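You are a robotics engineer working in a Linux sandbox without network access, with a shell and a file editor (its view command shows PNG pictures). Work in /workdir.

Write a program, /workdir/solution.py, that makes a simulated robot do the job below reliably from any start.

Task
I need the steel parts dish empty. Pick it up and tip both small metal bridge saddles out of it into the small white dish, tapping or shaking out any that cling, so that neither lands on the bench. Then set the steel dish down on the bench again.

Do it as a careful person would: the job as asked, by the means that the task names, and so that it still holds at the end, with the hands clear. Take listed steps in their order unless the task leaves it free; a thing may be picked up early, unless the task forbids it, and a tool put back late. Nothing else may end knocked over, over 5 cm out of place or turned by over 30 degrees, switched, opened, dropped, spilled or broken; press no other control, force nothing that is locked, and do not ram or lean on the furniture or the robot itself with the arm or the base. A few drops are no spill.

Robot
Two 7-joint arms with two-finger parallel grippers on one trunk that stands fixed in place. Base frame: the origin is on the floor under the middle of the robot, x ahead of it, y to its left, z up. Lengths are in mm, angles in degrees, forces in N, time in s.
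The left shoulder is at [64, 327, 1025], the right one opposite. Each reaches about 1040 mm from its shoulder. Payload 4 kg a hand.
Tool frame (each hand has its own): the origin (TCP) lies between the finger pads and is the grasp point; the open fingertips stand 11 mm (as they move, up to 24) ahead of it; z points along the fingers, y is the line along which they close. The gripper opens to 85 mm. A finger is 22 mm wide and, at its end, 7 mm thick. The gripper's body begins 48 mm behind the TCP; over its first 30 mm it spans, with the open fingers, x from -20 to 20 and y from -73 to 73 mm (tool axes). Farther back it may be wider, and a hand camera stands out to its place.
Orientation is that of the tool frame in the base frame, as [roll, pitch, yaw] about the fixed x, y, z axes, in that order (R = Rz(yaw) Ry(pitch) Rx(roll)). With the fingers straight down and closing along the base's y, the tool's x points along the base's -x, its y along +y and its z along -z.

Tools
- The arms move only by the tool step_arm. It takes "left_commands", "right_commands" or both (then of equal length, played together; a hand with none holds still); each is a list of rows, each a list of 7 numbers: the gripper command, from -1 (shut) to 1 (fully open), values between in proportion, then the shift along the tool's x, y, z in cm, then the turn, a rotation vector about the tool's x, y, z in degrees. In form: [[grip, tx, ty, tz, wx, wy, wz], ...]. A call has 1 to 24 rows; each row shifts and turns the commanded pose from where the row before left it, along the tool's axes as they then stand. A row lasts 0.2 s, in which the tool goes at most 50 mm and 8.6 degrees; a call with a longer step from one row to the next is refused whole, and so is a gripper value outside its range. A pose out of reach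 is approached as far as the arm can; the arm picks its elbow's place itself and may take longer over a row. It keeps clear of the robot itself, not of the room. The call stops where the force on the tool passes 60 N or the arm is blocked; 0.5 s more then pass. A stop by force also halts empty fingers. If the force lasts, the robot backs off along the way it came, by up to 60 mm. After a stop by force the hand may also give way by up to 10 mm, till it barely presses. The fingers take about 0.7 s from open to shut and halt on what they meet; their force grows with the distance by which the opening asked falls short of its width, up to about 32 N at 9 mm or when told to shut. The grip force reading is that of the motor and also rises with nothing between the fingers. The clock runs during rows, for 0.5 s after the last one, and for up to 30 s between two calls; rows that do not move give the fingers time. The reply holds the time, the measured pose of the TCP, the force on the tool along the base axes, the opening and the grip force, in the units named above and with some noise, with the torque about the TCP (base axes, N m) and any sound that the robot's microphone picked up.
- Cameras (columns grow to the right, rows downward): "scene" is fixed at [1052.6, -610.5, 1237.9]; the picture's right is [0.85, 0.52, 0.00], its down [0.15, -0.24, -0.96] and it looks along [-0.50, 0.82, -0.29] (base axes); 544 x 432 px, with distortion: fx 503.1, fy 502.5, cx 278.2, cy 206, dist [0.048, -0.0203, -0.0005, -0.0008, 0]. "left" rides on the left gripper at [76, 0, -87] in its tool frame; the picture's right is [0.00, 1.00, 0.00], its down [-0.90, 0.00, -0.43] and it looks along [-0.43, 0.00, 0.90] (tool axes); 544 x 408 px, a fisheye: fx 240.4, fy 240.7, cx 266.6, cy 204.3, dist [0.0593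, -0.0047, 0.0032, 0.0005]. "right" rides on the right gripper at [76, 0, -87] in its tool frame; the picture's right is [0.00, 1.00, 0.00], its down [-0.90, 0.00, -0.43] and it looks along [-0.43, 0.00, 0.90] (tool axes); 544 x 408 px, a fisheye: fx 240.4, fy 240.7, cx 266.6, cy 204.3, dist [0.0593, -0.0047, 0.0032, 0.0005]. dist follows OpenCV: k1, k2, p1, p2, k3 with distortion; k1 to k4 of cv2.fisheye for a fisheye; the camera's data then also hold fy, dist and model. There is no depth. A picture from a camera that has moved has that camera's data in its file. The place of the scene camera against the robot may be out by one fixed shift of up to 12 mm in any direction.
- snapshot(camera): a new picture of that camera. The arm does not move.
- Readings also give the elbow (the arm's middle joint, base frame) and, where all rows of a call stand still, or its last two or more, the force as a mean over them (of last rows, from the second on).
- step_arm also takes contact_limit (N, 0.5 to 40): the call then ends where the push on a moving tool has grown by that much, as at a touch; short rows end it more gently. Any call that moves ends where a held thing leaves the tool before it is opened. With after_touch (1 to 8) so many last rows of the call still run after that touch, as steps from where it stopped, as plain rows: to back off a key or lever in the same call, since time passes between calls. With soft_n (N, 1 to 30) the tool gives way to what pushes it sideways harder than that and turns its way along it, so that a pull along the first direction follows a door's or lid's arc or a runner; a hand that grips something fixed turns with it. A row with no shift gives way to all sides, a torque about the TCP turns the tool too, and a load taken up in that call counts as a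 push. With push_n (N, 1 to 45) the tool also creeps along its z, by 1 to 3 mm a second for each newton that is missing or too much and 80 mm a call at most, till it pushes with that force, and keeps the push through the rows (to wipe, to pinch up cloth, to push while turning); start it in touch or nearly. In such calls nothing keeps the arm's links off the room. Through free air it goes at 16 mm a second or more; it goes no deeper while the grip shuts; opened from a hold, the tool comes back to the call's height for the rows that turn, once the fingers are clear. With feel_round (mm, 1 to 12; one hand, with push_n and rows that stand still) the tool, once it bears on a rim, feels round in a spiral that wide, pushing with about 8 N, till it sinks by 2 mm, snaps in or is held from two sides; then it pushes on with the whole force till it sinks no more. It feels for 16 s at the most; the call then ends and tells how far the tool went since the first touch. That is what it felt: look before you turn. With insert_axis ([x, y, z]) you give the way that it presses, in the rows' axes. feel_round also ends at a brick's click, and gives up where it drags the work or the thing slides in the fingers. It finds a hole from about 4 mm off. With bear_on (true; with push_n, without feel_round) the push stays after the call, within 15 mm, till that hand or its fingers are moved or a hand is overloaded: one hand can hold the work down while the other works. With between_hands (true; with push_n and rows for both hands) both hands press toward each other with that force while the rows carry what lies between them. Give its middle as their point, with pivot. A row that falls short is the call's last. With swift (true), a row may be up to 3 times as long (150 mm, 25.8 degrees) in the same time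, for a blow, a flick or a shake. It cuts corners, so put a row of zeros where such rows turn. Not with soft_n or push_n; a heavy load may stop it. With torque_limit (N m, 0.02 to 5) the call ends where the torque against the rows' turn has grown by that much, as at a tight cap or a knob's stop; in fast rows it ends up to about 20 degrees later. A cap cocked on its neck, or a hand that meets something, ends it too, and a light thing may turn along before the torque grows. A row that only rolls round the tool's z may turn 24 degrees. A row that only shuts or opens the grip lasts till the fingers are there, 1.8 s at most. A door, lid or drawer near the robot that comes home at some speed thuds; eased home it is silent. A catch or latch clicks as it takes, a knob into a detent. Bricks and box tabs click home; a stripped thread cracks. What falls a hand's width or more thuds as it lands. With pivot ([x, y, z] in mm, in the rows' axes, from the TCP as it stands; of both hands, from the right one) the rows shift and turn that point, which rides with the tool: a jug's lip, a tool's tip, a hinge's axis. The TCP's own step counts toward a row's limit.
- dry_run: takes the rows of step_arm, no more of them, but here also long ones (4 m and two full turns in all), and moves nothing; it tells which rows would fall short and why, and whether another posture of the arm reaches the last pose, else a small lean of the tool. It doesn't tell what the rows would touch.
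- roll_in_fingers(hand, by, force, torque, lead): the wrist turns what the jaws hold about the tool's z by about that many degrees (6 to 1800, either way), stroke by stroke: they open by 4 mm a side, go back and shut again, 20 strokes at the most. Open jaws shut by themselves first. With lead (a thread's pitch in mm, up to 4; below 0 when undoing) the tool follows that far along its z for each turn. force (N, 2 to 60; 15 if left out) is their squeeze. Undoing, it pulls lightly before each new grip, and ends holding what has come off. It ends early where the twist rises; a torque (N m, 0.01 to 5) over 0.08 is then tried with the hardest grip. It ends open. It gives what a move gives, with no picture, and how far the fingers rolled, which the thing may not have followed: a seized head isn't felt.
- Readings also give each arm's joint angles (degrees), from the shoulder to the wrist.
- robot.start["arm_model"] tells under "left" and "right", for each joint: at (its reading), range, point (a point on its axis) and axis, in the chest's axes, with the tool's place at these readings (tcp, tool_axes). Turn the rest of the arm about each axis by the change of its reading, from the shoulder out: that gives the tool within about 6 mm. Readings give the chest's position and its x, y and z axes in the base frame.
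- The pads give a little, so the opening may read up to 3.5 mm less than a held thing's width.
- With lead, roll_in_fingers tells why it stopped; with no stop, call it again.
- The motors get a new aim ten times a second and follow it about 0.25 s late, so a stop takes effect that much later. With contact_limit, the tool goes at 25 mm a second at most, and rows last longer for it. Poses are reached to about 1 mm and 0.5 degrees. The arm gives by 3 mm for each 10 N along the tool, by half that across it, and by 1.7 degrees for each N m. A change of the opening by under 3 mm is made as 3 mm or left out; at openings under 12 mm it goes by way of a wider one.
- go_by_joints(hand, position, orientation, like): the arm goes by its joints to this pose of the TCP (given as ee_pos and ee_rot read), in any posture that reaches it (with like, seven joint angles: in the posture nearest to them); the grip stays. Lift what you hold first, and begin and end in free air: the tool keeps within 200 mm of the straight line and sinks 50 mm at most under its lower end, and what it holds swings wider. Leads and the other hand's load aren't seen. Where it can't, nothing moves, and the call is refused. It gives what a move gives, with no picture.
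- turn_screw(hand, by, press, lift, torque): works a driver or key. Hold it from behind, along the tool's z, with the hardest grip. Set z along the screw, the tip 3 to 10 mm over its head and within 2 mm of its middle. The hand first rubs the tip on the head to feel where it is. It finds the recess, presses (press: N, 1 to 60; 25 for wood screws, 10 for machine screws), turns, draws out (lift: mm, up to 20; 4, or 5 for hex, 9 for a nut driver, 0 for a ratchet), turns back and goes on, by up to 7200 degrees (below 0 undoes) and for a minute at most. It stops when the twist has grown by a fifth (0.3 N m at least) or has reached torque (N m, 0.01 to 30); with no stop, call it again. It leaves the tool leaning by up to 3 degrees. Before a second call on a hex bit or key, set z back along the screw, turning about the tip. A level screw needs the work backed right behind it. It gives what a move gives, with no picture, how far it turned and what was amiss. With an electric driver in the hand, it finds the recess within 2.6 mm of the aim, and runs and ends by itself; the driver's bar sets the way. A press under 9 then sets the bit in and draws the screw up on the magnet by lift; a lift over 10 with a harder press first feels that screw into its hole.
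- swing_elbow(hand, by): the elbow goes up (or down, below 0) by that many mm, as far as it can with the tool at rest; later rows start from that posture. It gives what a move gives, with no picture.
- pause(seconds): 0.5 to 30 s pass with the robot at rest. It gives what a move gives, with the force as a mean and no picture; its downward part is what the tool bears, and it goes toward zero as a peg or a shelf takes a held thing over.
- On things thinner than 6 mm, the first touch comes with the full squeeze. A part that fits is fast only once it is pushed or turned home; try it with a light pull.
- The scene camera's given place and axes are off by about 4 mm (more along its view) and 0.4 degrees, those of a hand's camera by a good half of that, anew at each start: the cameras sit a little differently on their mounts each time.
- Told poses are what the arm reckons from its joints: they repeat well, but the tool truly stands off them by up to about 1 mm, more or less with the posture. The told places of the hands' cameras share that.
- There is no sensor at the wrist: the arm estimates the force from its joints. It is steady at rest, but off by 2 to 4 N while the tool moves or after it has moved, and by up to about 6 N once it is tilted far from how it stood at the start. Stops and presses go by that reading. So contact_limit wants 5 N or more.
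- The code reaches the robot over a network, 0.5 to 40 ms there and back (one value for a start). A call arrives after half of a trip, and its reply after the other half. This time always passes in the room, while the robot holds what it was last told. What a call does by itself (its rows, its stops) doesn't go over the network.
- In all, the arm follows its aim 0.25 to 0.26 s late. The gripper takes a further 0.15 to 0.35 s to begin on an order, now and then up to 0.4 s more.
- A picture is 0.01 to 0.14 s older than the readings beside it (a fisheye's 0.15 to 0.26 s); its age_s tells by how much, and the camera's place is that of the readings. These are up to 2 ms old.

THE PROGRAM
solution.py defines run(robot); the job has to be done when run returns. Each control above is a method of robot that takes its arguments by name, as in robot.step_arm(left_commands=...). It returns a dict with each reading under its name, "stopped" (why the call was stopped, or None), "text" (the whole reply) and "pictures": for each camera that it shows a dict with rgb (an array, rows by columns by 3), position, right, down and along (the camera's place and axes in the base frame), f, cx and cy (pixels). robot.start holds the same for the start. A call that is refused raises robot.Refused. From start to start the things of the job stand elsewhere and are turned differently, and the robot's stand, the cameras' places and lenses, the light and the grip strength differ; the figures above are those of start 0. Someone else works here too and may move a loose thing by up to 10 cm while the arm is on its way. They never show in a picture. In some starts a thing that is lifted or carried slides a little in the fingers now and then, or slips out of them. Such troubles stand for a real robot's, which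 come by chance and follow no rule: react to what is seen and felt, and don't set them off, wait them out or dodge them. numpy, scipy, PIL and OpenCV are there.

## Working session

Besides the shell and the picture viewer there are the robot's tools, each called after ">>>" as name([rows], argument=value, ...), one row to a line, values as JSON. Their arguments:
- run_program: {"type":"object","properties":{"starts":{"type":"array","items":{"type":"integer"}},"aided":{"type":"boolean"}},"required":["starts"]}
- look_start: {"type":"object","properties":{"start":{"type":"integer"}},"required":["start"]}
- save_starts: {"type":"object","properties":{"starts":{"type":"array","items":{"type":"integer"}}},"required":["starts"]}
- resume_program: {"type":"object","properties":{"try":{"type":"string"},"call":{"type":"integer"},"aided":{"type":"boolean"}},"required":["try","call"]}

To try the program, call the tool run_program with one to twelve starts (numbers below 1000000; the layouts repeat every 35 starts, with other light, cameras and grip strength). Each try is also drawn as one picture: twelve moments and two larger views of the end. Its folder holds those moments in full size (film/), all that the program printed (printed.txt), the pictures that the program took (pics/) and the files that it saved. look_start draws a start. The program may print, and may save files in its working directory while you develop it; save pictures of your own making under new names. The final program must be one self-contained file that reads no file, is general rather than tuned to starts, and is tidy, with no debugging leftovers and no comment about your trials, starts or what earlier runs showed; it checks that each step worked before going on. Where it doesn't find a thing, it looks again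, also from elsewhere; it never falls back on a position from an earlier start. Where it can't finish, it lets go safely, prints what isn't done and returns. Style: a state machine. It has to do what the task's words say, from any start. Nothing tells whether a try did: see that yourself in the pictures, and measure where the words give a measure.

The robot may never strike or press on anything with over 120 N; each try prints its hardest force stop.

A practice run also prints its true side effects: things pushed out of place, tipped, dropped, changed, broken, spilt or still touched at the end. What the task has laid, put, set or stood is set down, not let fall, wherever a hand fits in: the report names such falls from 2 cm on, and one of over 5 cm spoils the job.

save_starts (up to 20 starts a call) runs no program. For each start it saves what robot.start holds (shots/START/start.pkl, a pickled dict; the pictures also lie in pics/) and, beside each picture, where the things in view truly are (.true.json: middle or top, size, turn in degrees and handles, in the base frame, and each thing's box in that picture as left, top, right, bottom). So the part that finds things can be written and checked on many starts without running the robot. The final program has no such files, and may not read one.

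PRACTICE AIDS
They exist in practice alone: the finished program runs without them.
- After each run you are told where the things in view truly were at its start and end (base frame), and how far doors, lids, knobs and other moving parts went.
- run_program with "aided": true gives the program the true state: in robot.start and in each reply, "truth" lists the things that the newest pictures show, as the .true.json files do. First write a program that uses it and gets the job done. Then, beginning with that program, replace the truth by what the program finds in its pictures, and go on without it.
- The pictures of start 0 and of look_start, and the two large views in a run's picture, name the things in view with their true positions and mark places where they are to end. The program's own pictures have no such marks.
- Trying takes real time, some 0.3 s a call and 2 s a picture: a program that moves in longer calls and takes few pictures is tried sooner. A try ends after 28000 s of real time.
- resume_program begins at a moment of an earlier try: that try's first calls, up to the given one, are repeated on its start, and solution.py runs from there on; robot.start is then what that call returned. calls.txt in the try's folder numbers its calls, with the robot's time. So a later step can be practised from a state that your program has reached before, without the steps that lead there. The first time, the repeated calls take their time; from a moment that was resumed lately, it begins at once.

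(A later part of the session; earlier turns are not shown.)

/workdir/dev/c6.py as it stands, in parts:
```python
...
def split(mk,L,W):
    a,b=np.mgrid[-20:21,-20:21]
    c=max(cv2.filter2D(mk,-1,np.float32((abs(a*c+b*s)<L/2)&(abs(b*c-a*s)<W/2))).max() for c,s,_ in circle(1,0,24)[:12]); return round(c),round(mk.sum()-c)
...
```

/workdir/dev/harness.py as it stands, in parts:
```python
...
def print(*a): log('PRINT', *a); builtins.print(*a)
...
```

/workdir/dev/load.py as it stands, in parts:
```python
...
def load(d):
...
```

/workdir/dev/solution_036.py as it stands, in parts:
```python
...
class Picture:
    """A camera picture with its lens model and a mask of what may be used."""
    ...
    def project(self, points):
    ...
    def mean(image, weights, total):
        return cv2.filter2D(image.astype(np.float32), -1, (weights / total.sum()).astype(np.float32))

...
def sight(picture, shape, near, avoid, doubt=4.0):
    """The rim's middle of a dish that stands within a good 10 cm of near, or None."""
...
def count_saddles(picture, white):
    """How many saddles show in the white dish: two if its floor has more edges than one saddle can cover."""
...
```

>>> run_program(starts=[4024,4025,4026,4027,4028,4029,4030,4031,4032,4033,4034])

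```text
start 4024: the program ran to its end; ended at 82 s after 53 calls; force stops 0; side effects: none; picture: runs/038_start4024/film.png
truly, at the start (base frame, mm): steel parts dish middle [900.0, -50.0, 865.0], turned -90.0 degrees; small oil dish middle [785.0, 181.0, 864.0], turned -20.0 degrees; bridge saddle middle [900.0, -65.0, 867.0], turned -90.0 degrees; bridge saddle middle [900.0, -35.0, 867.0], turned -90.0 degrees
truly, at the end (base frame, mm): steel parts dish middle [899.0, -51.0, 865.0], turned -89.0 degrees; small oil dish middle [785.0, 181.0, 864.0], turned -20.0 degrees; bridge saddle middle [795.0, 178.0, 859.0], turned 79.0 degrees; bridge saddle middle [775.0, 183.0, 863.0], turned 171.0 degrees; truss rod wrench middle [1136.0, 144.0, 858.0], turned -90.0 degrees; stained rag middle [1128.0, 296.0, 880.0], its own corners [[1111.0, 387.0, 854.0], [1077.0, 216.0, 855.0], [1150.0, 207.0, 857.0], [1178.0, 356.0, 853.0]], 71% lying open
truly, parts that move: felt polishing wheel turns from 0 (shut) to 360 (open) degrees: -0 at the start, -0 to -0 on the way, -0 at the end
Done: the steel dish stands empty and both saddles are seen in the white dish.

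start 4025: the program ran to its end; ended at 61 s after 48 calls; force stops 0; side effects: none; picture: runs/038_start4025/film.png
truly, at the start (base frame, mm): steel parts dish middle [900.0, -50.0, 865.0], turned -90.0 degrees; small oil dish middle [882.0, 318.0, 864.0], turned -107.0 degrees; bridge saddle middle [900.0, -65.0, 867.0], turned -90.0 degrees; bridge saddle middle [900.0, -35.0, 867.0], turned -90.0 degrees
truly, at the end (base frame, mm): steel parts dish middle [896.0, -50.0, 865.0], turned -84.0 degrees; small oil dish middle [882.0, 318.0, 864.0], turned -107.0 degrees; bridge saddle middle [879.0, 336.0, 864.0], turned -56.0 degrees; bridge saddle middle [869.0, 322.0, 857.0], turned 129.0 degrees; yellow duster middle [892.0, 568.0, 851.0], its own corners [[758.0, 705.0, 851.0], [754.0, 445.0, 851.0], [1017.0, 437.0, 851.0], [1021.0, 698.0, 851.0]], 100% lying open; stained rag middle [1128.0, 296.0, 880.0], its own corners [[1111.0, 387.0, 854.0], [1077.0, 216.0, 855.0], [1150.0, 207.0, 857.0], [1178.0, 356.0, 853.0]], 71% lying open; maple offcut middle [1138.0, 304.0, 880.0], turned -100.0 degrees; low e tuning key middle [1142.0, 462.0, 884.0], turned to 0.0 degrees (shut 0.0, open 360.0); truss rod wrench middle [1136.0, 144.0, 858.0], turned -90.0 degrees; a string tuning key middle [1146.0, 498.0, 884.0], turned to 0.0 degrees (shut 0.0, open 360.0); neck rest middle [1200.0, 252.0, 877.0], turned -90.0 degrees; d string tuning key middle [1149.0, 534.0, 884.0], turned to 0.0 degrees (shut 0.0, open 360.0); felt polishing wheel middle [1217.0, 185.0, 867.0], turned to -0.0 degrees (shut 0.0, open 360.0); black bench mat middle [1233.0, 334.0, 851.0], turned -90.0 degrees
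truly, parts that move: low e tuning key turns from 0 (shut) to 360 (open) degrees: 0 at the start, 0 to 0 on the way, 0 at the end; a string tuning key turns from 0 (shut) to 360 (open) degrees: 0 at the start, 0 to 0 on the way, 0 at the end; d string tuning key turns from 0 (shut) to 360 (open) degrees: 0 at the start, 0 to 0 on the way, 0 at the end; felt polishing wheel turns from 0 (shut) to 360 (open) degrees: -0 at the start, -0 to -0 on the way, -0 at the end
Done: the steel dish stands empty and both saddles are seen in the white dish.

start 4026: the program ran to its end; ended at 93 s after 73 calls; force stops 0; side effects: none; picture: runs/038_start4026/film.png
truly, at the start (base frame, mm): steel parts dish middle [800.0, -100.0, 865.0], turned -90.0 degrees; small oil dish middle [837.0, 130.0, 864.0], turned -127.0 degrees; bridge saddle middle [800.0, -115.0, 867.0], turned -90.0 degrees; bridge saddle middle [800.0, -85.0, 867.0], turned -90.0 degrees
truly, at the end (base frame, mm): steel parts dish middle [802.0, -101.0, 865.0], turned -90.0 degrees; small oil dish middle [837.0, 130.0, 864.0], turned -127.0 degrees; bridge saddle middle [834.0, 142.0, 857.0], turned 167.0 degrees; bridge saddle middle [848.0, 119.0, 857.0], turned -42.0 degrees; stained rag middle [1028.0, 246.0, 880.0], its own corners [[1011.0, 337.0, 854.0], [977.0, 166.0, 855.0], [1050.0, 157.0, 857.0], [1078.0, 306.0, 853.0]], 71% lying open; truss rod wrench middle [1036.0, 94.0, 858.0], turned -90.0 degrees; maple offcut middle [1038.0, 254.0, 880.0], turned -100.0 degrees; neck rest middle [1100.0, 202.0, 877.0], turned -90.0 degrees; felt polishing wheel middle [1117.0, 135.0, 867.0], turned to -0.0 degrees (shut 0.0, open 360.0); grey ruled work mat middle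 [1085.0, -50.0, 854.0], turned -90.0 degrees; low e tuning key middle [1042.0, 412.0, 884.0], turned to 0.0 degrees (shut 0.0, open 360.0); small oil bottle middle [1169.0, 192.0, 878.0], turned -90.0 degrees; black bench mat middle [1133.0, 284.0, 851.0], turned -90.0 degrees; shim packet middle [1145.0, -16.0, 858.0], turned -70.0 degrees; yellow duster middle [792.0, 518.0, 851.0], its own corners [[658.0, 655.0, 851.0], [654.0, 395.0, 851.0], [917.0, 387.0, 851.0], [921.0, 648.0, 851.0]], 100% lying open; white plug adapter middle [1191.0, 235.0, 907.0], turned 115.0 degrees
truly, parts that move: low e tuning key turns from 0 (shut) to 360 (open) degrees: 0 at the start, 0 to 0 on the way, 0 at the end; a string tuning key turns from 0 (shut) to 360 (open) degrees: 0 at the start, 0 to 0 on the way, 0 at the end; d string tuning key turns from 0 (shut) to 360 (open) degrees: 0 at the start, 0 to 0 on the way, 0 at the end; felt polishing wheel turns from 0 (shut) to 360 (open) degrees: -0 at the start, -0 to -0 on the way, -0 at the end
Trouble in GRASP: the finger did not find the steel dish's floor
Trouble in GRASP: the finger did not find the steel dish's floor
Done: the steel dish stands empty and both saddles are seen in the white dish.

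start 4027: the program ran to its end; ended at 84 s after 67 calls; force stops 0; side effects: none; picture: runs/038_start4027/film.png
truly, at the start (base frame, mm): steel parts dish middle [900.0, -150.0, 865.0], turned -90.0 degrees; small oil dish middle [820.0, 14.0, 864.0], turned -90.0 degrees; bridge saddle middle [900.0, -165.0, 867.0], turned -90.0 degrees; bridge saddle middle [900.0, -135.0, 867.0], turned -90.0 degrees
truly, at the end (base frame, mm): steel parts dish middle [895.0, -153.0, 865.0], turned -87.0 degrees; small oil dish middle [820.0, 15.0, 864.0], turned -90.0 degrees; bridge saddle middle [804.0, 19.0, 857.0], turned 167.0 degrees; bridge saddle middle [819.0, 19.0, 859.0], turned 100.0 degrees; truss rod wrench middle [1136.0, 44.0, 858.0], turned -90.0 degrees; stained rag middle [1128.0, 196.0, 880.0], its own corners [[1111.0, 287.0, 854.0], [1077.0, 116.0, 855.0], [1150.0, 107.0, 857.0], [1178.0, 256.0, 853.0]], 71% lying open; maple offcut middle [1138.0, 204.0, 880.0], turned -100.0 degrees
truly, parts that move: felt polishing wheel turns from 0 (shut) to 360 (open) degrees: -0 at the start, -0 to -0 on the way, -0 at the end
The steel dish has slid in the fingers; setting it down for a new grip.
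Done: the steel dish stands empty and both saddles are seen in the white dish.

start 4028: the program ran to its end; ended at 64 s after 46 calls; force stops 0; side effects: none; picture: runs/038_start4028/film.png
truly, at the start (base frame, mm): steel parts dish middle [850.0, -150.0, 865.0], turned -90.0 degrees; small oil dish middle [768.0, 150.0, 864.0], turned 8.0 degrees; bridge saddle middle [850.0, -165.0, 867.0], turned -90.0 degrees; bridge saddle middle [850.0, -135.0, 867.0], turned -90.0 degrees
truly, at the end (base frame, mm): steel parts dish middle [849.0, -151.0, 865.0], turned -87.0 degrees; small oil dish middle [769.0, 150.0, 864.0], turned 9.0 degrees; bridge saddle middle [757.0, 154.0, 857.0], turned 172.0 degrees; bridge saddle middle [779.0, 149.0, 857.0], turned 20.0 degrees; stained rag middle [1078.0, 196.0, 880.0], its own corners [[1061.0, 287.0, 854.0], [1027.0, 116.0, 855.0], [1100.0, 107.0, 857.0], [1128.0, 256.0, 853.0]], 71% lying open; truss rod wrench middle [1086.0, 44.0, 858.0], turned -90.0 degrees; yellow duster middle [842.0, 468.0, 851.0], its own corners [[708.0, 605.0, 851.0], [704.0, 345.0, 851.0], [967.0, 337.0, 851.0], [971.0, 598.0, 851.0]], 100% lying open
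truly, parts that move: low e tuning key turns from 0 (shut) to 360 (open) degrees: 0 at the start, 0 to 0 on the way, 0 at the end; felt polishing wheel turns from 0 (shut) to 360 (open) degrees: -0 at the start, -0 to -0 on the way, -0 at the end
Done: the steel dish stands empty and both saddles are seen in the white dish.

start 4029: the program ran to its end; ended at 80 s after 55 calls; force stops 0; side effects: none; picture: runs/038_start4029/film.png
truly, at the start (base frame, mm): steel parts dish middle [900.0, -50.0, 865.0], turned -90.0 degrees; small oil dish middle [845.0, 193.0, 864.0], turned -84.0 degrees; bridge saddle middle [900.0, -65.0, 867.0], turned -90.0 degrees; bridge saddle middle [900.0, -35.0, 867.0], turned -90.0 degrees
truly, at the end (base frame, mm): steel parts dish middle [898.0, -56.0, 865.0], turned -88.0 degrees; small oil dish middle [811.0, 137.0, 864.0], turned -79.0 degrees; bridge saddle middle [803.0, 148.0, 857.0], turned -30.0 degrees; bridge saddle middle [807.0, 133.0, 859.0], turned -119.0 degrees; truss rod wrench middle [1136.0, 144.0, 858.0], turned -90.0 degrees; stained rag middle [1128.0, 296.0, 880.0], its own corners [[1111.0, 387.0, 854.0], [1077.0, 216.0, 855.0], [1150.0, 207.0, 857.0], [1178.0, 356.0, 853.0]], 71% lying open
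truly, parts that move: felt polishing wheel turns from 0 (shut) to 360 (open) degrees: -0 at the start, -0 to -0 on the way, -0 at the end; low e tuning key turns from 0 (shut) to 360 (open) degrees: 0 at the start, 0 to 0 on the way, 0 at the end
Done: the steel dish stands empty and both saddles are seen in the white dish.

start 4030: the program ran to its end; ended at 54 s after 44 calls; force stops 0; side effects: none; picture: runs/038_start4030/film.png
truly, at the start (base frame, mm): steel parts dish middle [850.0, -150.0, 865.0], turned -90.0 degrees; small oil dish middle [740.0, -16.0, 864.0], turned 68.0 degrees; bridge saddle middle [850.0, -165.0, 867.0], turned -90.0 degrees; bridge saddle middle [850.0, -135.0, 867.0], turned -90.0 degrees
truly, at the end (base frame, mm): steel parts dish middle [850.0, -151.0, 865.0], turned -91.0 degrees; small oil dish middle [740.0, -16.0, 864.0], turned 68.0 degrees; bridge saddle middle [750.0, -27.0, 857.0], turned -62.0 degrees; bridge saddle middle [743.0, -12.0, 859.0], turned 156.0 degrees; truss rod wrench middle [1086.0, 44.0, 858.0], turned -90.0 degrees
truly, parts that move: felt polishing wheel turns from 0 (shut) to 360 (open) degrees: -0 at the start, -0 to -0 on the way, -0 at the end
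Done: the steel dish stands empty and both saddles are seen in the white dish.

start 4031: the program ran to its end; ended at 54 s after 42 calls; force stops 0; side effects: none; picture: runs/038_start4031/film.png
truly, at the start (base frame, mm): steel parts dish middle [800.0, -100.0, 865.0], turned -90.0 degrees; small oil dish middle [691.0, 83.0, 864.0], turned -168.0 degrees; bridge saddle middle [800.0, -115.0, 867.0], turned -90.0 degrees; bridge saddle middle [800.0, -85.0, 867.0], turned -90.0 degrees
truly, at the end (base frame, mm): steel parts dish middle [799.0, -104.0, 865.0], turned -83.0 degrees; small oil dish middle [691.0, 83.0, 864.0], turned -169.0 degrees; bridge saddle middle [697.0, 93.0, 857.0], turned -72.0 degrees; bridge saddle middle [672.0, 90.0, 864.0], turned -168.0 degrees; truss rod wrench middle [1036.0, 94.0, 858.0], turned -90.0 degrees; stained rag middle [1028.0, 246.0, 880.0], its own corners [[1011.0, 337.0, 854.0], [977.0, 166.0, 855.0], [1050.0, 157.0, 857.0], [1078.0, 306.0, 853.0]], 71% lying open
truly, parts that move: felt polishing wheel turns from 0 (shut) to 360 (open) degrees: -0 at the start, -0 to -0 on the way, -0 at the end
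Done: the steel dish stands empty and both saddles are seen in the white dish.

start 4032: the program ran to its end; ended at 56 s after 42 calls; force stops 0; side effects: none; picture: runs/038_start4032/film.png
truly, at the start (base frame, mm): steel parts dish middle [900.0, -50.0, 865.0], turned -90.0 degrees; small oil dish middle [958.0, 186.0, 864.0], turned -104.0 degrees; bridge saddle middle [900.0, -65.0, 867.0], turned -90.0 degrees; bridge saddle middle [900.0, -35.0, 867.0], turned -90.0 degrees
truly, at the end (base frame, mm): steel parts dish middle [898.0, -48.0, 865.0], turned -88.0 degrees; small oil dish middle [959.0, 186.0, 864.0], turned -105.0 degrees; bridge saddle middle [969.0, 203.0, 864.0], turned 153.0 degrees; bridge saddle middle [956.0, 188.0, 857.0], turned -122.0 degrees; stained rag middle [1128.0, 296.0, 880.0], its own corners [[1111.0, 387.0, 854.0], [1077.0, 216.0, 855.0], [1150.0, 207.0, 857.0], [1178.0, 356.0, 853.0]], 71% lying open; truss rod wrench middle [1136.0, 144.0, 858.0], turned -90.0 degrees; neck rest middle [1200.0, 252.0, 877.0], turned -90.0 degrees; felt polishing wheel middle [1217.0, 185.0, 867.0], turned to -0.0 degrees (shut 0.0, open 360.0); grey ruled work mat middle [1185.0, 0.0, 854.0], turned -90.0 degrees; low e tuning key middle [1142.0, 462.0, 884.0], turned to 0.0 degrees (shut 0.0, open 360.0); small oil bottle middle [1269.0, 242.0, 878.0], turned -90.0 degrees; black bench mat middle [1233.0, 334.0, 851.0], turned -90.0 degrees; shim packet middle [1245.0, 34.0, 858.0], turned -70.0 degrees; white plug adapter middle [1292.0, 285.0, 907.0], turned 115.0 degrees; long blue microfibre cloth middle [1290.0, 156.0, 869.0]; cordless rotary tool middle [1296.0, 208.0, 881.0], turned 106.0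 degrees
truly, parts that move: low e tuning key turns from 0 (shut) to 360 (open) degrees: 0 at the start, 0 to 0 on the way, 0 at the end; a string tuning key turns from 0 (shut) to 360 (open) degrees: 0 at the start, 0 to 0 on the way, 0 at the end; d string tuning key turns from 0 (shut) to 360 (open) degrees: 0 at the start, 0 to 0 on the way, 0 at the end; felt polishing wheel turns from 0 (shut) to 360 (open) degrees: -0 at the start, -0 to -0 on the way, -0 at the end
Done: the steel dish stands empty and both saddles are seen in the white dish.

start 4033: the program ran to its end; ended at 91 s after 70 calls; force stops 0; side effects: none; picture: runs/038_start4033/film.png
truly, at the start (base frame, mm): steel parts dish middle [900.0, -100.0, 865.0], turned -90.0 degrees; small oil dish middle [973.0, 308.0, 864.0], turned 37.0 degrees; bridge saddle middle [900.0, -115.0, 867.0], turned -90.0 degrees; bridge saddle middle [900.0, -85.0, 867.0], turned -90.0 degrees
truly, at the end (base frame, mm): steel parts dish middle [898.0, -98.0, 865.0], turned -93.0 degrees; small oil dish middle [973.0, 308.0, 864.0], turned 37.0 degrees; bridge saddle middle [976.0, 323.0, 857.0], turned 79.0 degrees; bridge saddle middle [958.0, 322.0, 862.0], turned 169.0 degrees; stained rag middle [1128.0, 246.0, 880.0], its own corners [[1111.0, 337.0, 854.0], [1077.0, 166.0, 855.0], [1150.0, 157.0, 857.0], [1178.0, 306.0, 853.0]], 71% lying open; maple offcut middle [1138.0, 254.0, 880.0], turned -100.0 degrees; low e tuning key middle [1142.0, 412.0, 884.0], turned to 0.0 degrees (shut 0.0, open 360.0); yellow duster middle [892.0, 518.0, 851.0], its own corners [[758.0, 655.0, 851.0], [754.0, 395.0, 851.0], [1017.0, 387.0, 851.0], [1021.0, 648.0, 851.0]],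 100% lying open; a string tuning key middle [1146.0, 448.0, 884.0], turned to 0.0 degrees (shut 0.0, open 360.0); d string tuning key middle [1149.0, 484.0, 884.0], turned to 0.0 degrees (shut 0.0, open 360.0); neck rest middle [1200.0, 202.0, 877.0], turned -90.0 degrees; truss rod wrench middle [1136.0, 94.0, 858.0], turned -90.0 degrees; black bench mat middle [1233.0, 284.0, 851.0], turned -90.0 degrees; felt polishing wheel middle [1217.0, 135.0, 867.0], turned to -0.0 degrees (shut 0.0, open 360.0); white plug adapter middle [1291.0, 235.0, 907.0], turned 115.0 degrees; small oil bottle middle [1269.0, 192.0, 878.0], turned -90.0 degrees
truly, parts that move: low e tuning key turns from 0 (shut) to 360 (open) degrees: 0 at the start, 0 to 0 on the way, 0 at the end; a string tuning key turns from 0 (shut) to 360 (open) degrees: 0 at the start, 0 to 0 on the way, 0 at the end; d string tuning key turns from 0 (shut) to 360 (open) degrees: 0 at the start, 0 to 0 on the way, 0 at the end; fan rotor turns from 0 (shut) to 360 (open) degrees: -0 at the start, -0 to -0 on the way, -0 at the end; fan head turns from -20 (shut) to 20 (open) degrees: 0 at the start, 0 to 0 on the way, 0 at the end; felt polishing wheel turns from 0 (shut) to 360 (open) degrees: -0 at the start, -0 to -0 on the way, -0 at the end
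The steel dish has slid in the fingers; setting it down for a new grip.
Not confirmed: the steel dish stands empty, but only one saddle shows in the white dish.

start 4034: the program ran to its end; ended at 59 s after 48 calls; force stops 0; side effects: none; picture: runs/038_start4034/film.png
truly, at the start (base frame, mm): steel parts dish middle [850.0, -150.0, 865.0], turned -90.0 degrees; small oil dish middle [908.0, 142.0, 864.0], turned 137.0 degrees; bridge saddle middle [850.0, -165.0, 867.0], turned -90.0 degrees; bridge saddle middle [850.0, -135.0, 867.0], turned -90.0 degrees
truly, at the end (base frame, mm): steel parts dish middle [849.0, -149.0, 865.0], turned -88.0 degrees; small oil dish middle [908.0, 142.0, 864.0], turned 137.0 degrees; bridge saddle middle [909.0, 144.0, 857.0], turned -12.0 degrees; bridge saddle middle [896.0, 150.0, 859.0], turned 12.0 degrees; stained rag middle [1078.0, 196.0, 880.0], its own corners [[1061.0, 287.0, 854.0], [1027.0, 116.0, 855.0], [1100.0, 107.0, 857.0], [1128.0, 256.0, 853.0]], 71% lying open; truss rod wrench middle [1086.0, 44.0, 858.0], turned -90.0 degrees; neck rest middle [1150.0, 152.0, 877.0], turned -90.0 degrees; low e tuning key middle [1092.0, 362.0, 884.0], turned to 0.0 degrees (shut 0.0, open 360.0); felt polishing wheel middle [1167.0, 85.0, 867.0], turned to -0.0 degrees (shut 0.0, open 360.0); yellow duster middle [842.0, 468.0, 851.0], its own corners [[708.0, 605.0, 851.0], [704.0, 345.0, 851.0], [967.0, 337.0, 851.0], [971.0, 598.0, 851.0]], 100% lying open; a string tuning key middle [1096.0, 398.0, 884.0], turned to 0.0 degrees (shut 0.0, open 360.0); black bench mat middle [1183.0, 234.0, 851.0], turned -90.0 degrees; small oil bottle middle [1219.0, 142.0, 878.0], turned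 -90.0 degrees; white plug adapter middle [1241.0, 185.0, 907.0], turned 115.0 degrees; d string tuning key middle [1099.0, 434.0, 884.0], turned to 0.0 degrees (shut 0.0, open 360.0); grey ruled work mat middle [1135.0, -100.0, 854.0], turned -90.0 degrees
truly, parts that move: low e tuning key turns from 0 (shut) to 360 (open) degrees: 0 at the start, 0 to 0 on the way, 0 at the end; a string tuning key turns from 0 (shut) to 360 (open) degrees: 0 at the start, 0 to 0 on the way, 0 at the end; d string tuning key turns from 0 (shut) to 360 (open) degrees: 0 at the start, 0 to 0 on the way, 0 at the end; fan rotor turns from 0 (shut) to 360 (open) degrees: -0 at the start, -0 to -0 on the way, -0 at the end; fan head turns from -20 (shut) to 20 (open) degrees: 0 at the start, 0 to 0 on the way, 0 at the end; felt polishing wheel turns from 0 (shut) to 360 (open) degrees: -0 at the start, -0 to -0 on the way, -0 at the end
Done: the steel dish stands empty and both saddles are seen in the white dish.
```

View /workdir/runs/037_start4023/film.png

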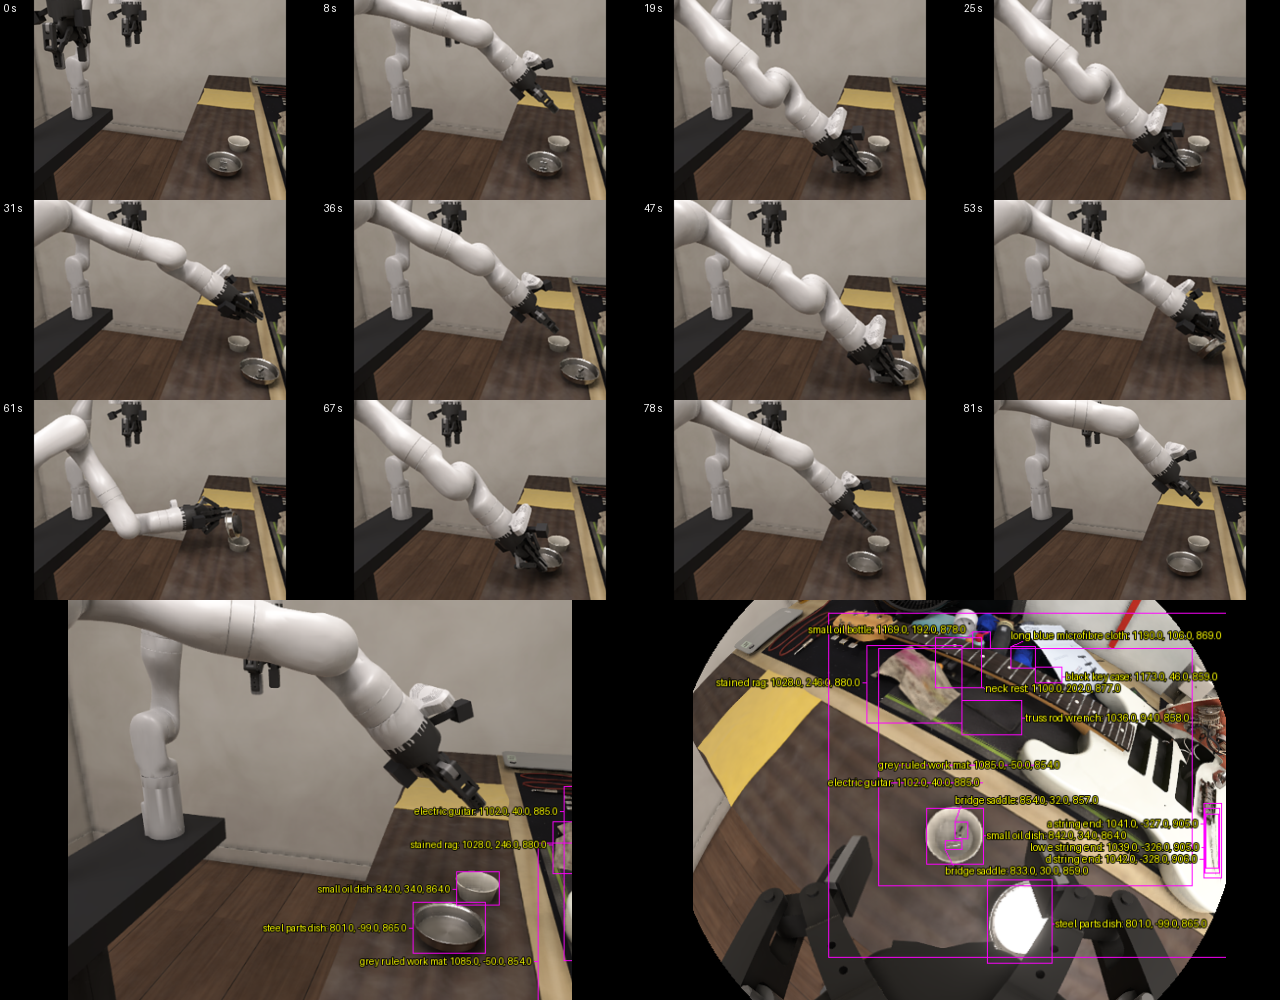

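```bash
cd /workdir; ls runs/038_start4026 runs/038_start4026/pics | head -60; cut -c1-220 runs/038_start4026/calls.txt | head -45
```

```text
runs/038_start4026:
calls.txt
film
film.png
pics
printed.txt
solution.py

runs/038_start4026/pics:
000_left.json
000_left.png
000_right.json
000_right.png
000_scene.json
000_scene.png
004_left.json
004_left.png
006_left.json
006_left.png
008_left.json
008_left.png
011_left.json
011_left.png
013_left.json
013_left.png
022_left.json
022_left.png
024_left.json
024_left.png
027_left.json
027_left.png
029_left.json
029_left.png
031_left.json
031_left.png
040_left.json
040_left.png
043_left.json
043_left.png
045_left.json
045_left.png
047_left.json
047_left.png
050_left.json
050_left.png
057_left.json
057_left.png
059_left.json
059_left.png
060_scene.json
060_scene.png
062_left.json
062_left.png
064_left.json
064_left.png
067_left.json
067_left.png
069_left.json
069_left.png
072_left.json
1 8.5 s go_by_joints
2 9.6 s step_arm
3 9.6 s snapshot
4 10.8 s step_arm
5 10.8 s snapshot
6 12.8 s step_arm
7 12.8 s snapshot
8 14.1 s step_arm
9 14.1 s snapshot
10 16.1 s step_arm
11 16.1 s snapshot
12 17.8 s step_arm
13 19.3 s step_arm
14 22.8 s step_arm
15 24.3 s step_arm
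16 25.8 s step_arm
17 28.3 s step_arm
18 28.3 s snapshot
19 29.5 s step_arm
20 29.5 s snapshot
21 31.6 s step_arm
22 31.6 s snapshot
23 32.9 s step_arm
24 32.9 s snapshot
25 35.0 s step_arm
26 35.0 s snapshot
27 36.7 s step_arm
28 38.2 s step_arm
29 41.7 s step_arm
30 43.4 s step_arm
31 44.9 s step_arm
32 47.4 s step_arm
33 47.4 s snapshot
34 48.6 s step_arm
35 48.6 s snapshot
36 50.8 s step_arm
37 50.8 s snapshot
38 52.1 s step_arm
39 52.1 s snapshot
40 54.2 s step_arm
41 54.2 s snapshot
42 55.9 s step_arm
43 57.2 s step_arm
44 61.1 s step_arm
45 61.8 s step_arm
```

View /workdir/runs/038_start4029/film.png

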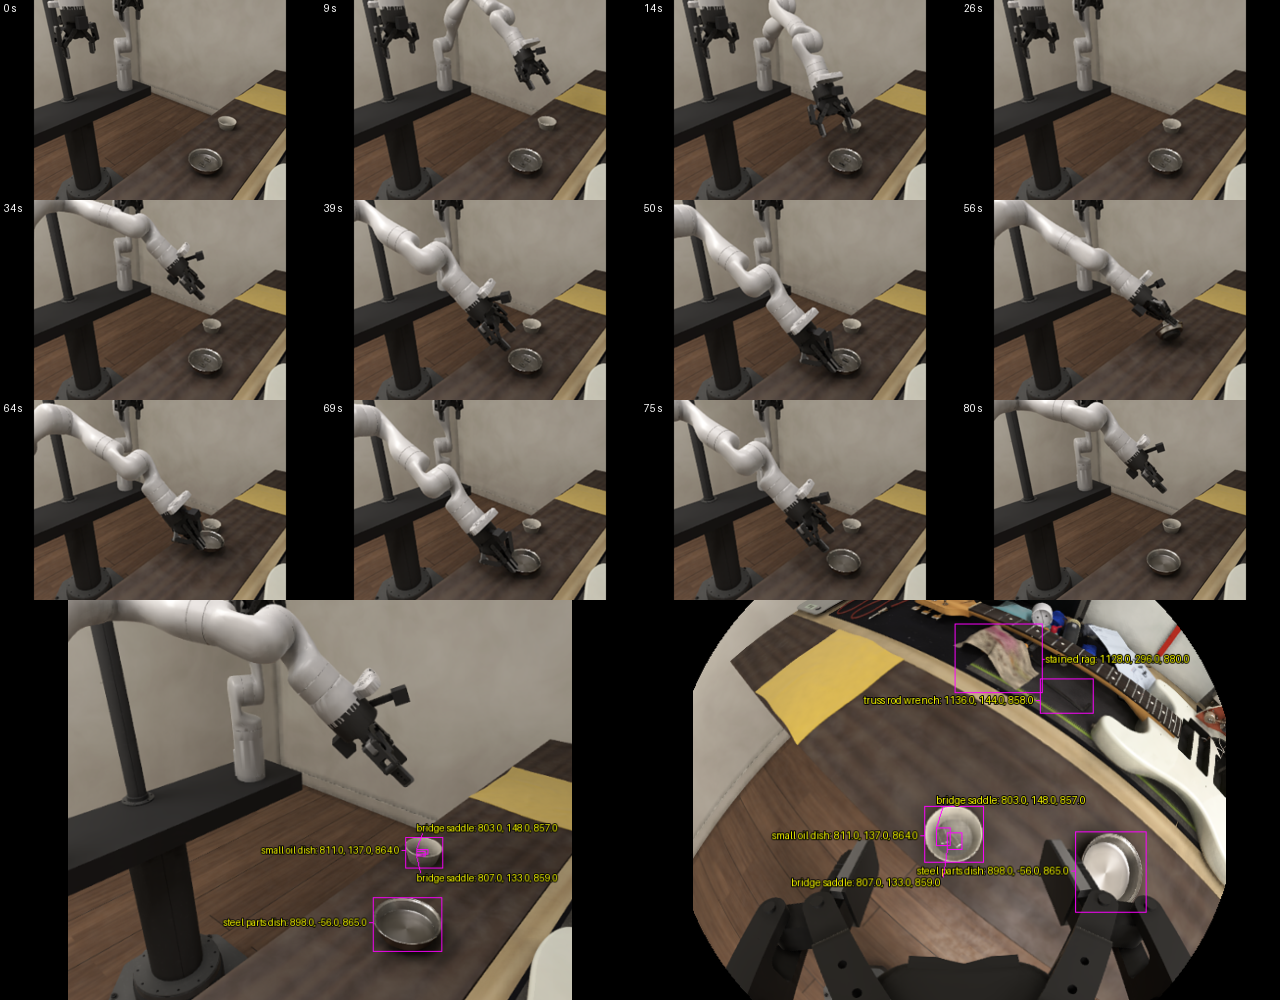

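View /workdir/runs/036_start4003/film.png

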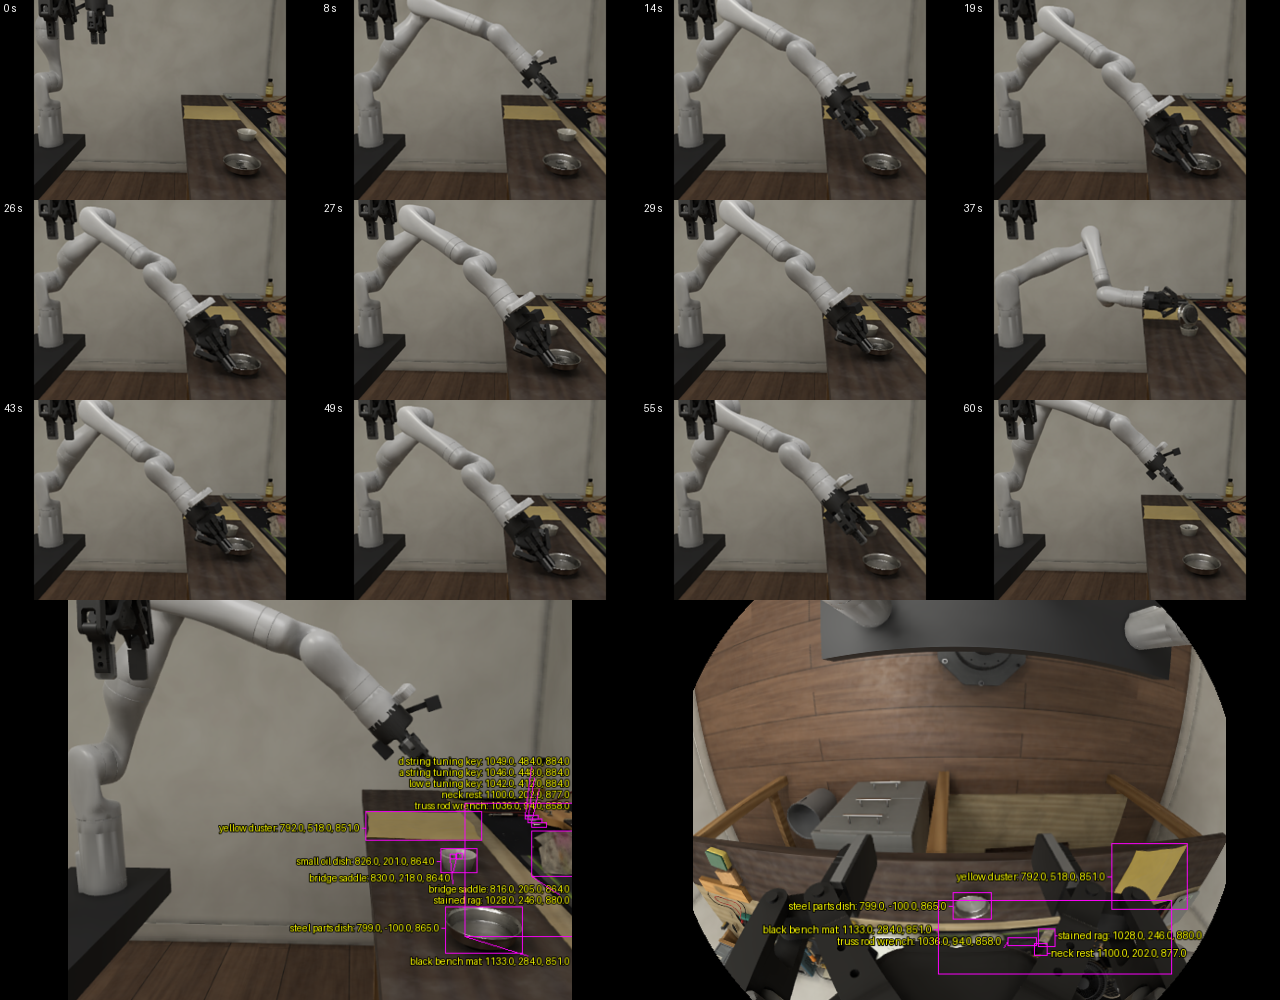

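View /workdir/runs/038_start4026/film.png

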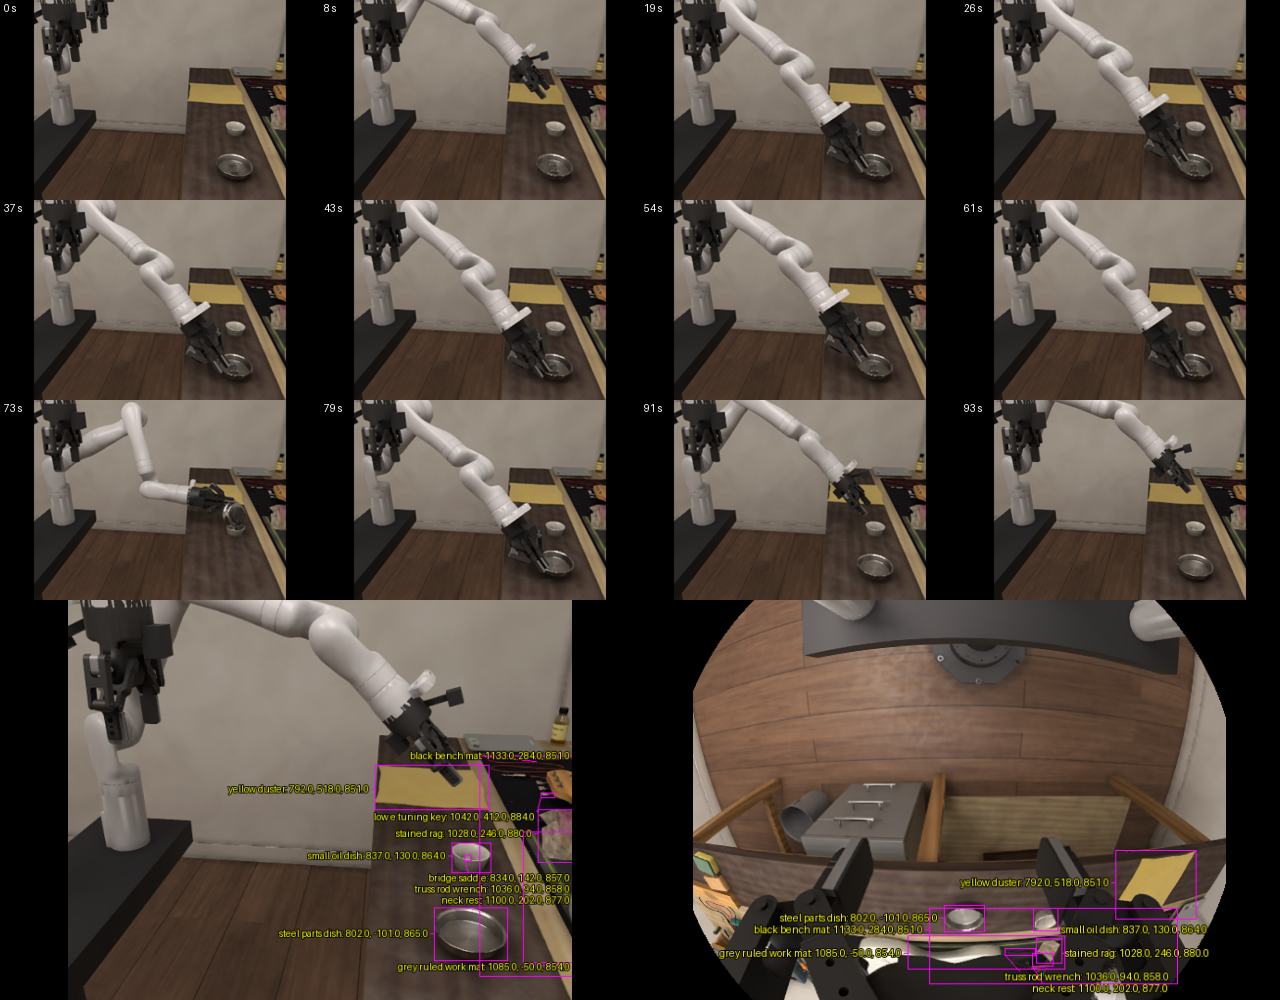

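```bash
cd /workdir; cat runs/038_start4026/pics/013_left.json; echo; ls dev | head -80; cat dev/harness.py | head -80
```

```text
{"position": [718.9, -154.5, 1046.5], "right": [-0.7419, -0.578, -0.3397], "down": [-0.5267, 0.8161, -0.238], "along": [0.4148, 0.0023, -0.9099], "f": 240.4, "cx": 266.6, "cy": 204.3, "fy": 240.7, "dist": [0.0593, -0.0047, 0.0032, 0.0005], "model": "fisheye", "age_s": 0.19}
base.py
befores.pkl
brief.sh
c2.py
c3.py
c4.py
c5.py
c6.py
cam.py
clear.py
count.py
drop.py
drop2.py
e1.py
e2.py
e3.py
e4.py
e5.py
evalfind.py
evalfit.py
force.py
force2.py
geo.py
harness.py
kin.py
load.py
lowplan.py
mont.py
msnap.py
new.py
ov.py
plan.py
prof.py
show.sh
slides.py
solution_016.py
solution_019.py
solution_029.py
solution_036.py
src_v011
src_v019
src_v029
sum.sh
t1.py
t2.py
toy.py
toy2.py
toy3.py
toy4.py
toy5.py
toy6.py
v.png
w2.pkl
w2.py
whites.pkl
whites.py
x1.py
x2.py
x_common.py


# ================= harness
import builtins, pickle, time, traceback
LOG = open('log.txt', 'w')
def log(*a): builtins.print(*a, file=LOG, flush=True)
def print(*a): log('PRINT', *a); builtins.print(*a)
def r1(v): return None if v is None else np.round(v, 1).tolist()
_P = Picture.__init__; PICS = []
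def _pi(s, data, shift=0.0):
    _P(s, data, shift); s.n = len(PICS); s.im = cv2.resize(np.asarray(data['rgb'])[:, :, ::-1], None, fx=1, fy=1).copy(); s.data = data; s.shift = shift; PICS.append(s); s.tag = CUR[0]
Picture.__init__ = _pi; CUR = ['']
_fit, _find, _shows = fit_dish, find_rim, shows_saddle
def fit_dish(p, shape, guess, spread):
    pose, s = _fit(p, shape, guess, spread)
    for rad, z, _ in shape.rings:
        for q in np.round(p.project(pose.place(circle(rad, z, 36)))).astype(int):
            if 0 <= q[0] < p.im.shape[1] and 0 <= q[1] < p.im.shape[0]: p.im[q[1], q[0]] = (0, 0, 255)
    log('   fit', p.n, shape.name[:5], r1(pose.p), 'd', r1((guess.inverse() * pose).p), 'tilt', round(pose.tilt()), 'sup', round(s, 2)); return pose, s
def find_rim(p, shape, *a):
    m, s = _find(p, shape, *a)
    if a[1][0] > 100: log('   rim', p.n, shape.name[:5], r1(m), 'score', round(s, 2))
    return m, s
def shows_saddle(p, pose):
    r = _shows(p, pose); log('   parts', p.n, r); return r
_sf = sight_fallen
def sight_fallen(p, w):
    global fit_dish
    keep = fit_dish; fit_dish = _fit; r = _sf(p, w); fit_dish = keep
    log('   FALLEN', p.n, r and (r1(r.place([0, 0, -14.5])), round(r.tilt())), 'true', [(t['centre'], t['tilt']) for t in TRUTH if 'steel parts' in t['name']]); return r
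def wrap(name):
    f = getattr(Job, name)
    def g(s):
        CUR[0] = name; log(name.upper(), 't', max(a.reply['time_s'] for a in s.arms))
        r = f(s)
        if name in ('look', 'check', 'rescue'): log('   pinch', s.arm.name, s.pinch.side, s.pinch.lean, s.handing_over)
        if name == 'grasp': log('   bench', round(s.bench, 1), 'shift', round(s.arm.camera_shift, 1), 'w', s.first_width, s.arm.read('finger_force'), 'hold', r1((s.pinch.tool * s.hold).p))
        return r
    setattr(Job, name, g)
for st in State:
    if st is not State.DONE: wrap(st.name.lower())
_wh = Job.watch_hold
def wh(s):
    r = _wh(s); d = s.first_hold.inverse() * s.hold
    log('   hold', r1(d.p), round(d.tilt()), 'w', s.arm.read('width'), 'slide', round(s.slide(), 1)); return r
Job.watch_hold = wh
_fo = Arm.follow
def fo(s, poses, **k):
    r = _fo(s, poses, **k)
    log('   mv', s.name[0], s.reply['time_s'], r, r1(s.pose().offset(poses[-1])), np.round(s.read('joint angles')).astype(int).tolist(), 'F', s.read('wrist_force'), (s.reply['stopped'] or '')[:90])
    for l in s.reply['text'].split('\n'):
        if not l.startswith(('left', 'right', 'time_s', 'chest', 'stopped', 'done')): log('   TEXT', l)
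    return r
Arm.follow = fo
class Spy:
    def __init__(s, r): s.r = r; s.truth = None
    def __getattr__(s, n): return getattr(s.r, n)
    def snapshot(s, **k):
        r = s.r.snapshot(**k); TRUTH[:] = r.get('truth', []); return r
TRUTH = []; HOLDS = []
def T(n): return [np.array(t['centre']) for t in TRUTH if t['name'] == n]
_wh2 = Job.watch_hold
def wh2(s):
    before = s.arm.pose() * s.hold
    p, d = _wh2(s)
    if T('steel parts dish'):
        c = T('steel parts dish')[0]
        HOLDS.append(dict(n=p.n, clear=p.clear.copy(), tool=(s.arm.pose().p, s.arm.pose().R), first=(s.first_hold.p, s.first_hold.R), w=s.arm.read('width'), w0=s.first_width, c=c, grasp=s.visits[State.GRASP], tilt=[t['tilt'] for t in TRUTH if t['name'] == 'steel parts dish'][0], saddles=T('bridge saddle')))
        log('   TRUE err', r1((d.place([0, 0, -14.5]) - c) @ d.R), 'tilt', round(d.tilt()), [t['tilt'] for t in TRUTH if t['name'] == 'steel parts dish'], 'saddles', [np.round((x - c) @ d.R).tolist() for x in T('bridge saddle') if np.linalg.norm(x - c) < 45])
    return p, d
Job.watch_hold = wh2
_ww = Job.watch_white
def ww(s, *a):
    r = _ww(s, *a)
    if T('small oil dish'): log('   TRUE white err', r, r1((s.white - T('small oil dish')[0] - 14 * UP)))
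    return r
Job.watch_white = ww
_sw = Job.sight_white
def sw(s, p, d, margin):
    r = _sw(s, p, d, margin)
```

```bash
cd /workdir; cat > /tmp/chk4026.py <<'EOF'
import sys, json, glob, numpy as np, importlib.util
from PIL import Image
spec = importlib.util.spec_from_file_location("sol", "/workdir/dev/solution_036.py"); S = importlib.util.module_from_spec(spec); sys.modules["sol"]=S; spec.loader.exec_module(S)
run = sys.argv[1]; near = np.array(eval(sys.argv[2]), float)
for f in sorted(glob.glob(run + "/pics/0*_left.png") + glob.glob(run + "/pics/0*_right.png")):
    d = json.load(open(f[:-4] + ".json")); d["rgb"] = np.array(Image.open(f).convert("RGB"))
    p = S.Picture(d)
    m = S.sight(p, S.STEEL, near, None)
    print(f.split("/")[-1], np.round(d["position"],1), None if m is None else np.round(m,1))
EOF
python3 /tmp/chk4026.py runs/038_start4026 "[800,-100,879.5]"
```

```text
000_left.png [ 270.4  150.  1307.5] [786.2 -74.4 883.9]
000_right.png [ 279.7 -124.6 1260.5] [ 804.3 -100.3  880.1]
004_left.png [ 780.8  151.5 1063.6] [802.5 -99.2 885.6]
006_left.png [ 782.3  137.9 1063.7] [ 801.7 -100.1  886.3]
008_left.png [ 748.3  -67.4 1065.2] [ 802.  -100.1  886.9]
011_left.png [ 750.9  -76.9 1065.8] [802.7 -99.2 886.6]
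013_left.png [ 718.9 -154.5 1046.5] [ 800.8 -101.5  885.1]
022_left.png [ 783.5  144.9 1064.3] [802.4 -99.5 886.4]
024_left.png [ 782.9  138.1 1063.4] [803.9 -97.1 886.6]
027_left.png [ 752.9  -72.6 1066.4] [803.1 -98.9 887.2]
029_left.png [ 752.5  -76.6 1066.5] [801.9 -99.9 886.6]
031_left.png [ 718.7 -155.1 1046.4] [ 800.5 -102.3  884.7]
040_left.png [ 785.4  148.  1065.6] [ 802.4 -100.1  886.3]
043_left.png [ 783.3  137.3 1065.3] [ 802.  -100.4  886.5]
045_left.png [ 752.7  -73.1 1066.9] [802.8 -99.  886.5]
047_left.png [ 751.6  -76.  1066.8] [802.5 -99.2 886.8]
050_left.png [ 719.5 -155.1 1047.2] [ 800.2 -102.6  885.7]
057_left.png [ 725.3 -148.4  994.5] [ 800.6 -101.9  885.3]
059_left.png [ 725.6 -148.  1010.1] None
062_left.png [ 748.3  -45.9 1008.6] None
064_left.png [ 810.1  105.3 1037.2] None
067_left.png [740.1 249.1 964.8] None
069_left.png [ 746.6  -46.9 1006. ] None
072_left.png [ 726.5 -152.5 1005.4] None
079_left.png [ 756.3  -71.4 1062.7] [804.4 -99.6 886.4]
081_left.png [ 755.8  -79.5 1062.8] [ 803.8 -100.5  886.8]
084_left.png [ 790.   144.8 1060.8] [804.1 -99.5 886.6]
086_left.png [ 786.6  136.5 1061.3] [ 803.5 -100.6  885.8]
```

```bash
cd /workdir; nproc; cat > /tmp/depths.py <<'EOF'
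import sys, json, glob, re, os, numpy as np, importlib.util
from PIL import Image
from multiprocessing import Pool
spec = importlib.util.spec_from_file_location("sol", "/workdir/dev/solution_036.py"); S = importlib.util.module_from_spec(spec); sys.modules["sol"]=S; spec.loader.exec_module(S)
import cv2; cv2.setNumThreads(1)
def one(run):
    fs = sorted(f for f in glob.glob(run + "/pics/0*_left.json") + glob.glob(run + "/pics/0*_right.json") if "/000_" not in f and ".true" not in f)
    ds = [json.load(open(f)) for f in fs]
    # first picture with the camera low (after the pinch) and the one before it (45 mm up the wall)
    for i in range(1, len(ds)):
        a, b = ds[i-1], ds[i]
        if np.dot(a["along"], b["along"]) > 0.9995 and np.dot(a["right"], b["right"]) > 0.9995 and 25 < a["position"][2] - b["position"][2] < 70:
            depth = (a["position"][2] - b["position"][2]) / 0.966 - 45 + 0.7
            b["rgb"] = np.array(Image.open(fs[i][:-5] + ".png").convert("RGB"))
            a["rgb"] = np.array(Image.open(fs[i-1][:-5] + ".png").convert("RGB"))
            p = S.Picture(a)
            c = np.array(b["position"]); al = np.array(b["along"]); near = c + al * (879.5 - c[2]) / al[2]
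            m = S.sight(p, S.STEEL, near, None)
            return run, round(depth, 1), None if m is None else round(m[2] - 879.5, 1)
    return run, None, None
runs = [r for r in sorted(glob.glob("runs/*")) if re.search(r"start[234]0\d\d$", r)]
with Pool(4) as P: res = P.map(one, runs)
res = [r for r in res if r[1] is not None]
res.sort(key=lambda r: r[1])
for r in res[:8] + res[-10:]: print(r)
d = np.array([r[1] for r in res]); e = np.array([r[2] for r in res if r[2] is not None])
print(len(d), "depth", d.mean().round(1), d.std().round(1), d.min(), d.max(), "| rim error", len(e), e.mean().round(1), e.std().round(1), e.min(), e.max())
EOF
python3 /tmp/depths.py; grep -l "did not find the steel" runs/*/printed.txt
```

```text
2
('runs/031_start3041', -7.8, np.float64(-4.0))
('runs/030_start3029', -5.5, None)
('runs/037_start4017', -4.4, None)
('runs/036_start4000', -4.2, np.float64(-1.5))
('runs/022_start2040', -3.7, np.float64(-1.6))
('runs/031_start3038', -3.7, None)
('runs/033_start2040', -3.6, np.float64(-1.9))
('runs/019_start2024', -3.5, None)
('runs/031_start3040', 4.0, np.float64(2.5))
('runs/029_start3013', 4.4, np.float64(3.2))
('runs/036_start4009', 4.4, np.float64(3.1))
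('runs/037_start4021', 4.6, None)
('runs/030_start3026', 4.9, np.float64(3.3))
('runs/019_start2027', 5.3, np.float64(6.3))
('runs/019_start2025', 5.5, np.float64(4.4))
('runs/029_start3016', 6.0, np.float64(9.4))
('runs/037_start4016', 6.1, None)
('runs/038_start4026', 10.3, np.float64(6.2))
110 depth 0.4 2.8 -7.8 10.3 | rim error 82 1.2 2.4 -4.0 9.4
runs/038_start4026/printed.txt
```

```bash
cd /workdir; cat > /tmp/nc.py <<'EOF'
import sys, json, glob, numpy as np, importlib.util, cv2
from PIL import Image
spec = importlib.util.spec_from_file_location("sol", "/workdir/dev/solution_036.py"); S = importlib.util.module_from_spec(spec); sys.modules["sol"]=S; spec.loader.exec_module(S)
tiles=[]
for run, w in (("runs/037_start4021",(829,3)),("runs/038_start4033",(973,308))):
    fs = sorted(glob.glob(run + "/pics/0*_left.png") + glob.glob(run + "/pics/0*_right.png"))[-2:]
    for f in fs:
        d = json.load(open(f[:-4] + ".json")); d["rgb"] = np.array(Image.open(f).convert("RGB"))
        p = S.Picture(d); m = S.sight(p, S.WHITE, np.array([*w, 878.]), None)
        print(f, d["position"], np.round(m,1), S.count_saddles(p, m))
        u,v = np.round(p.project(m)).astype(int)
        tiles.append(cv2.resize(d["rgb"][v-60:v+60,u-60:u+60], None, fx=2.6, fy=2.6, interpolation=cv2.INTER_CUBIC))
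Image.fromarray(np.hstack(tiles)).save("dev/nc.png")
EOF
python3 /tmp/nc.py
```

```text
runs/037_start4021/pics/047_right.png [778.4, -25.9, 1061.8] [830.2   1.9 883.9] 1
runs/037_start4021/pics/050_right.png [784.3, -25.6, 1062.1] [830.1   2.8 883.4] 1
runs/038_start4033/pics/080_left.png [914.9, 302.0, 1060.6] [973.3 306.9 880.4] 2
runs/038_start4033/pics/082_left.png [918.6, 300.5, 1060.6] [972.6 307.2 879.6] 1
```

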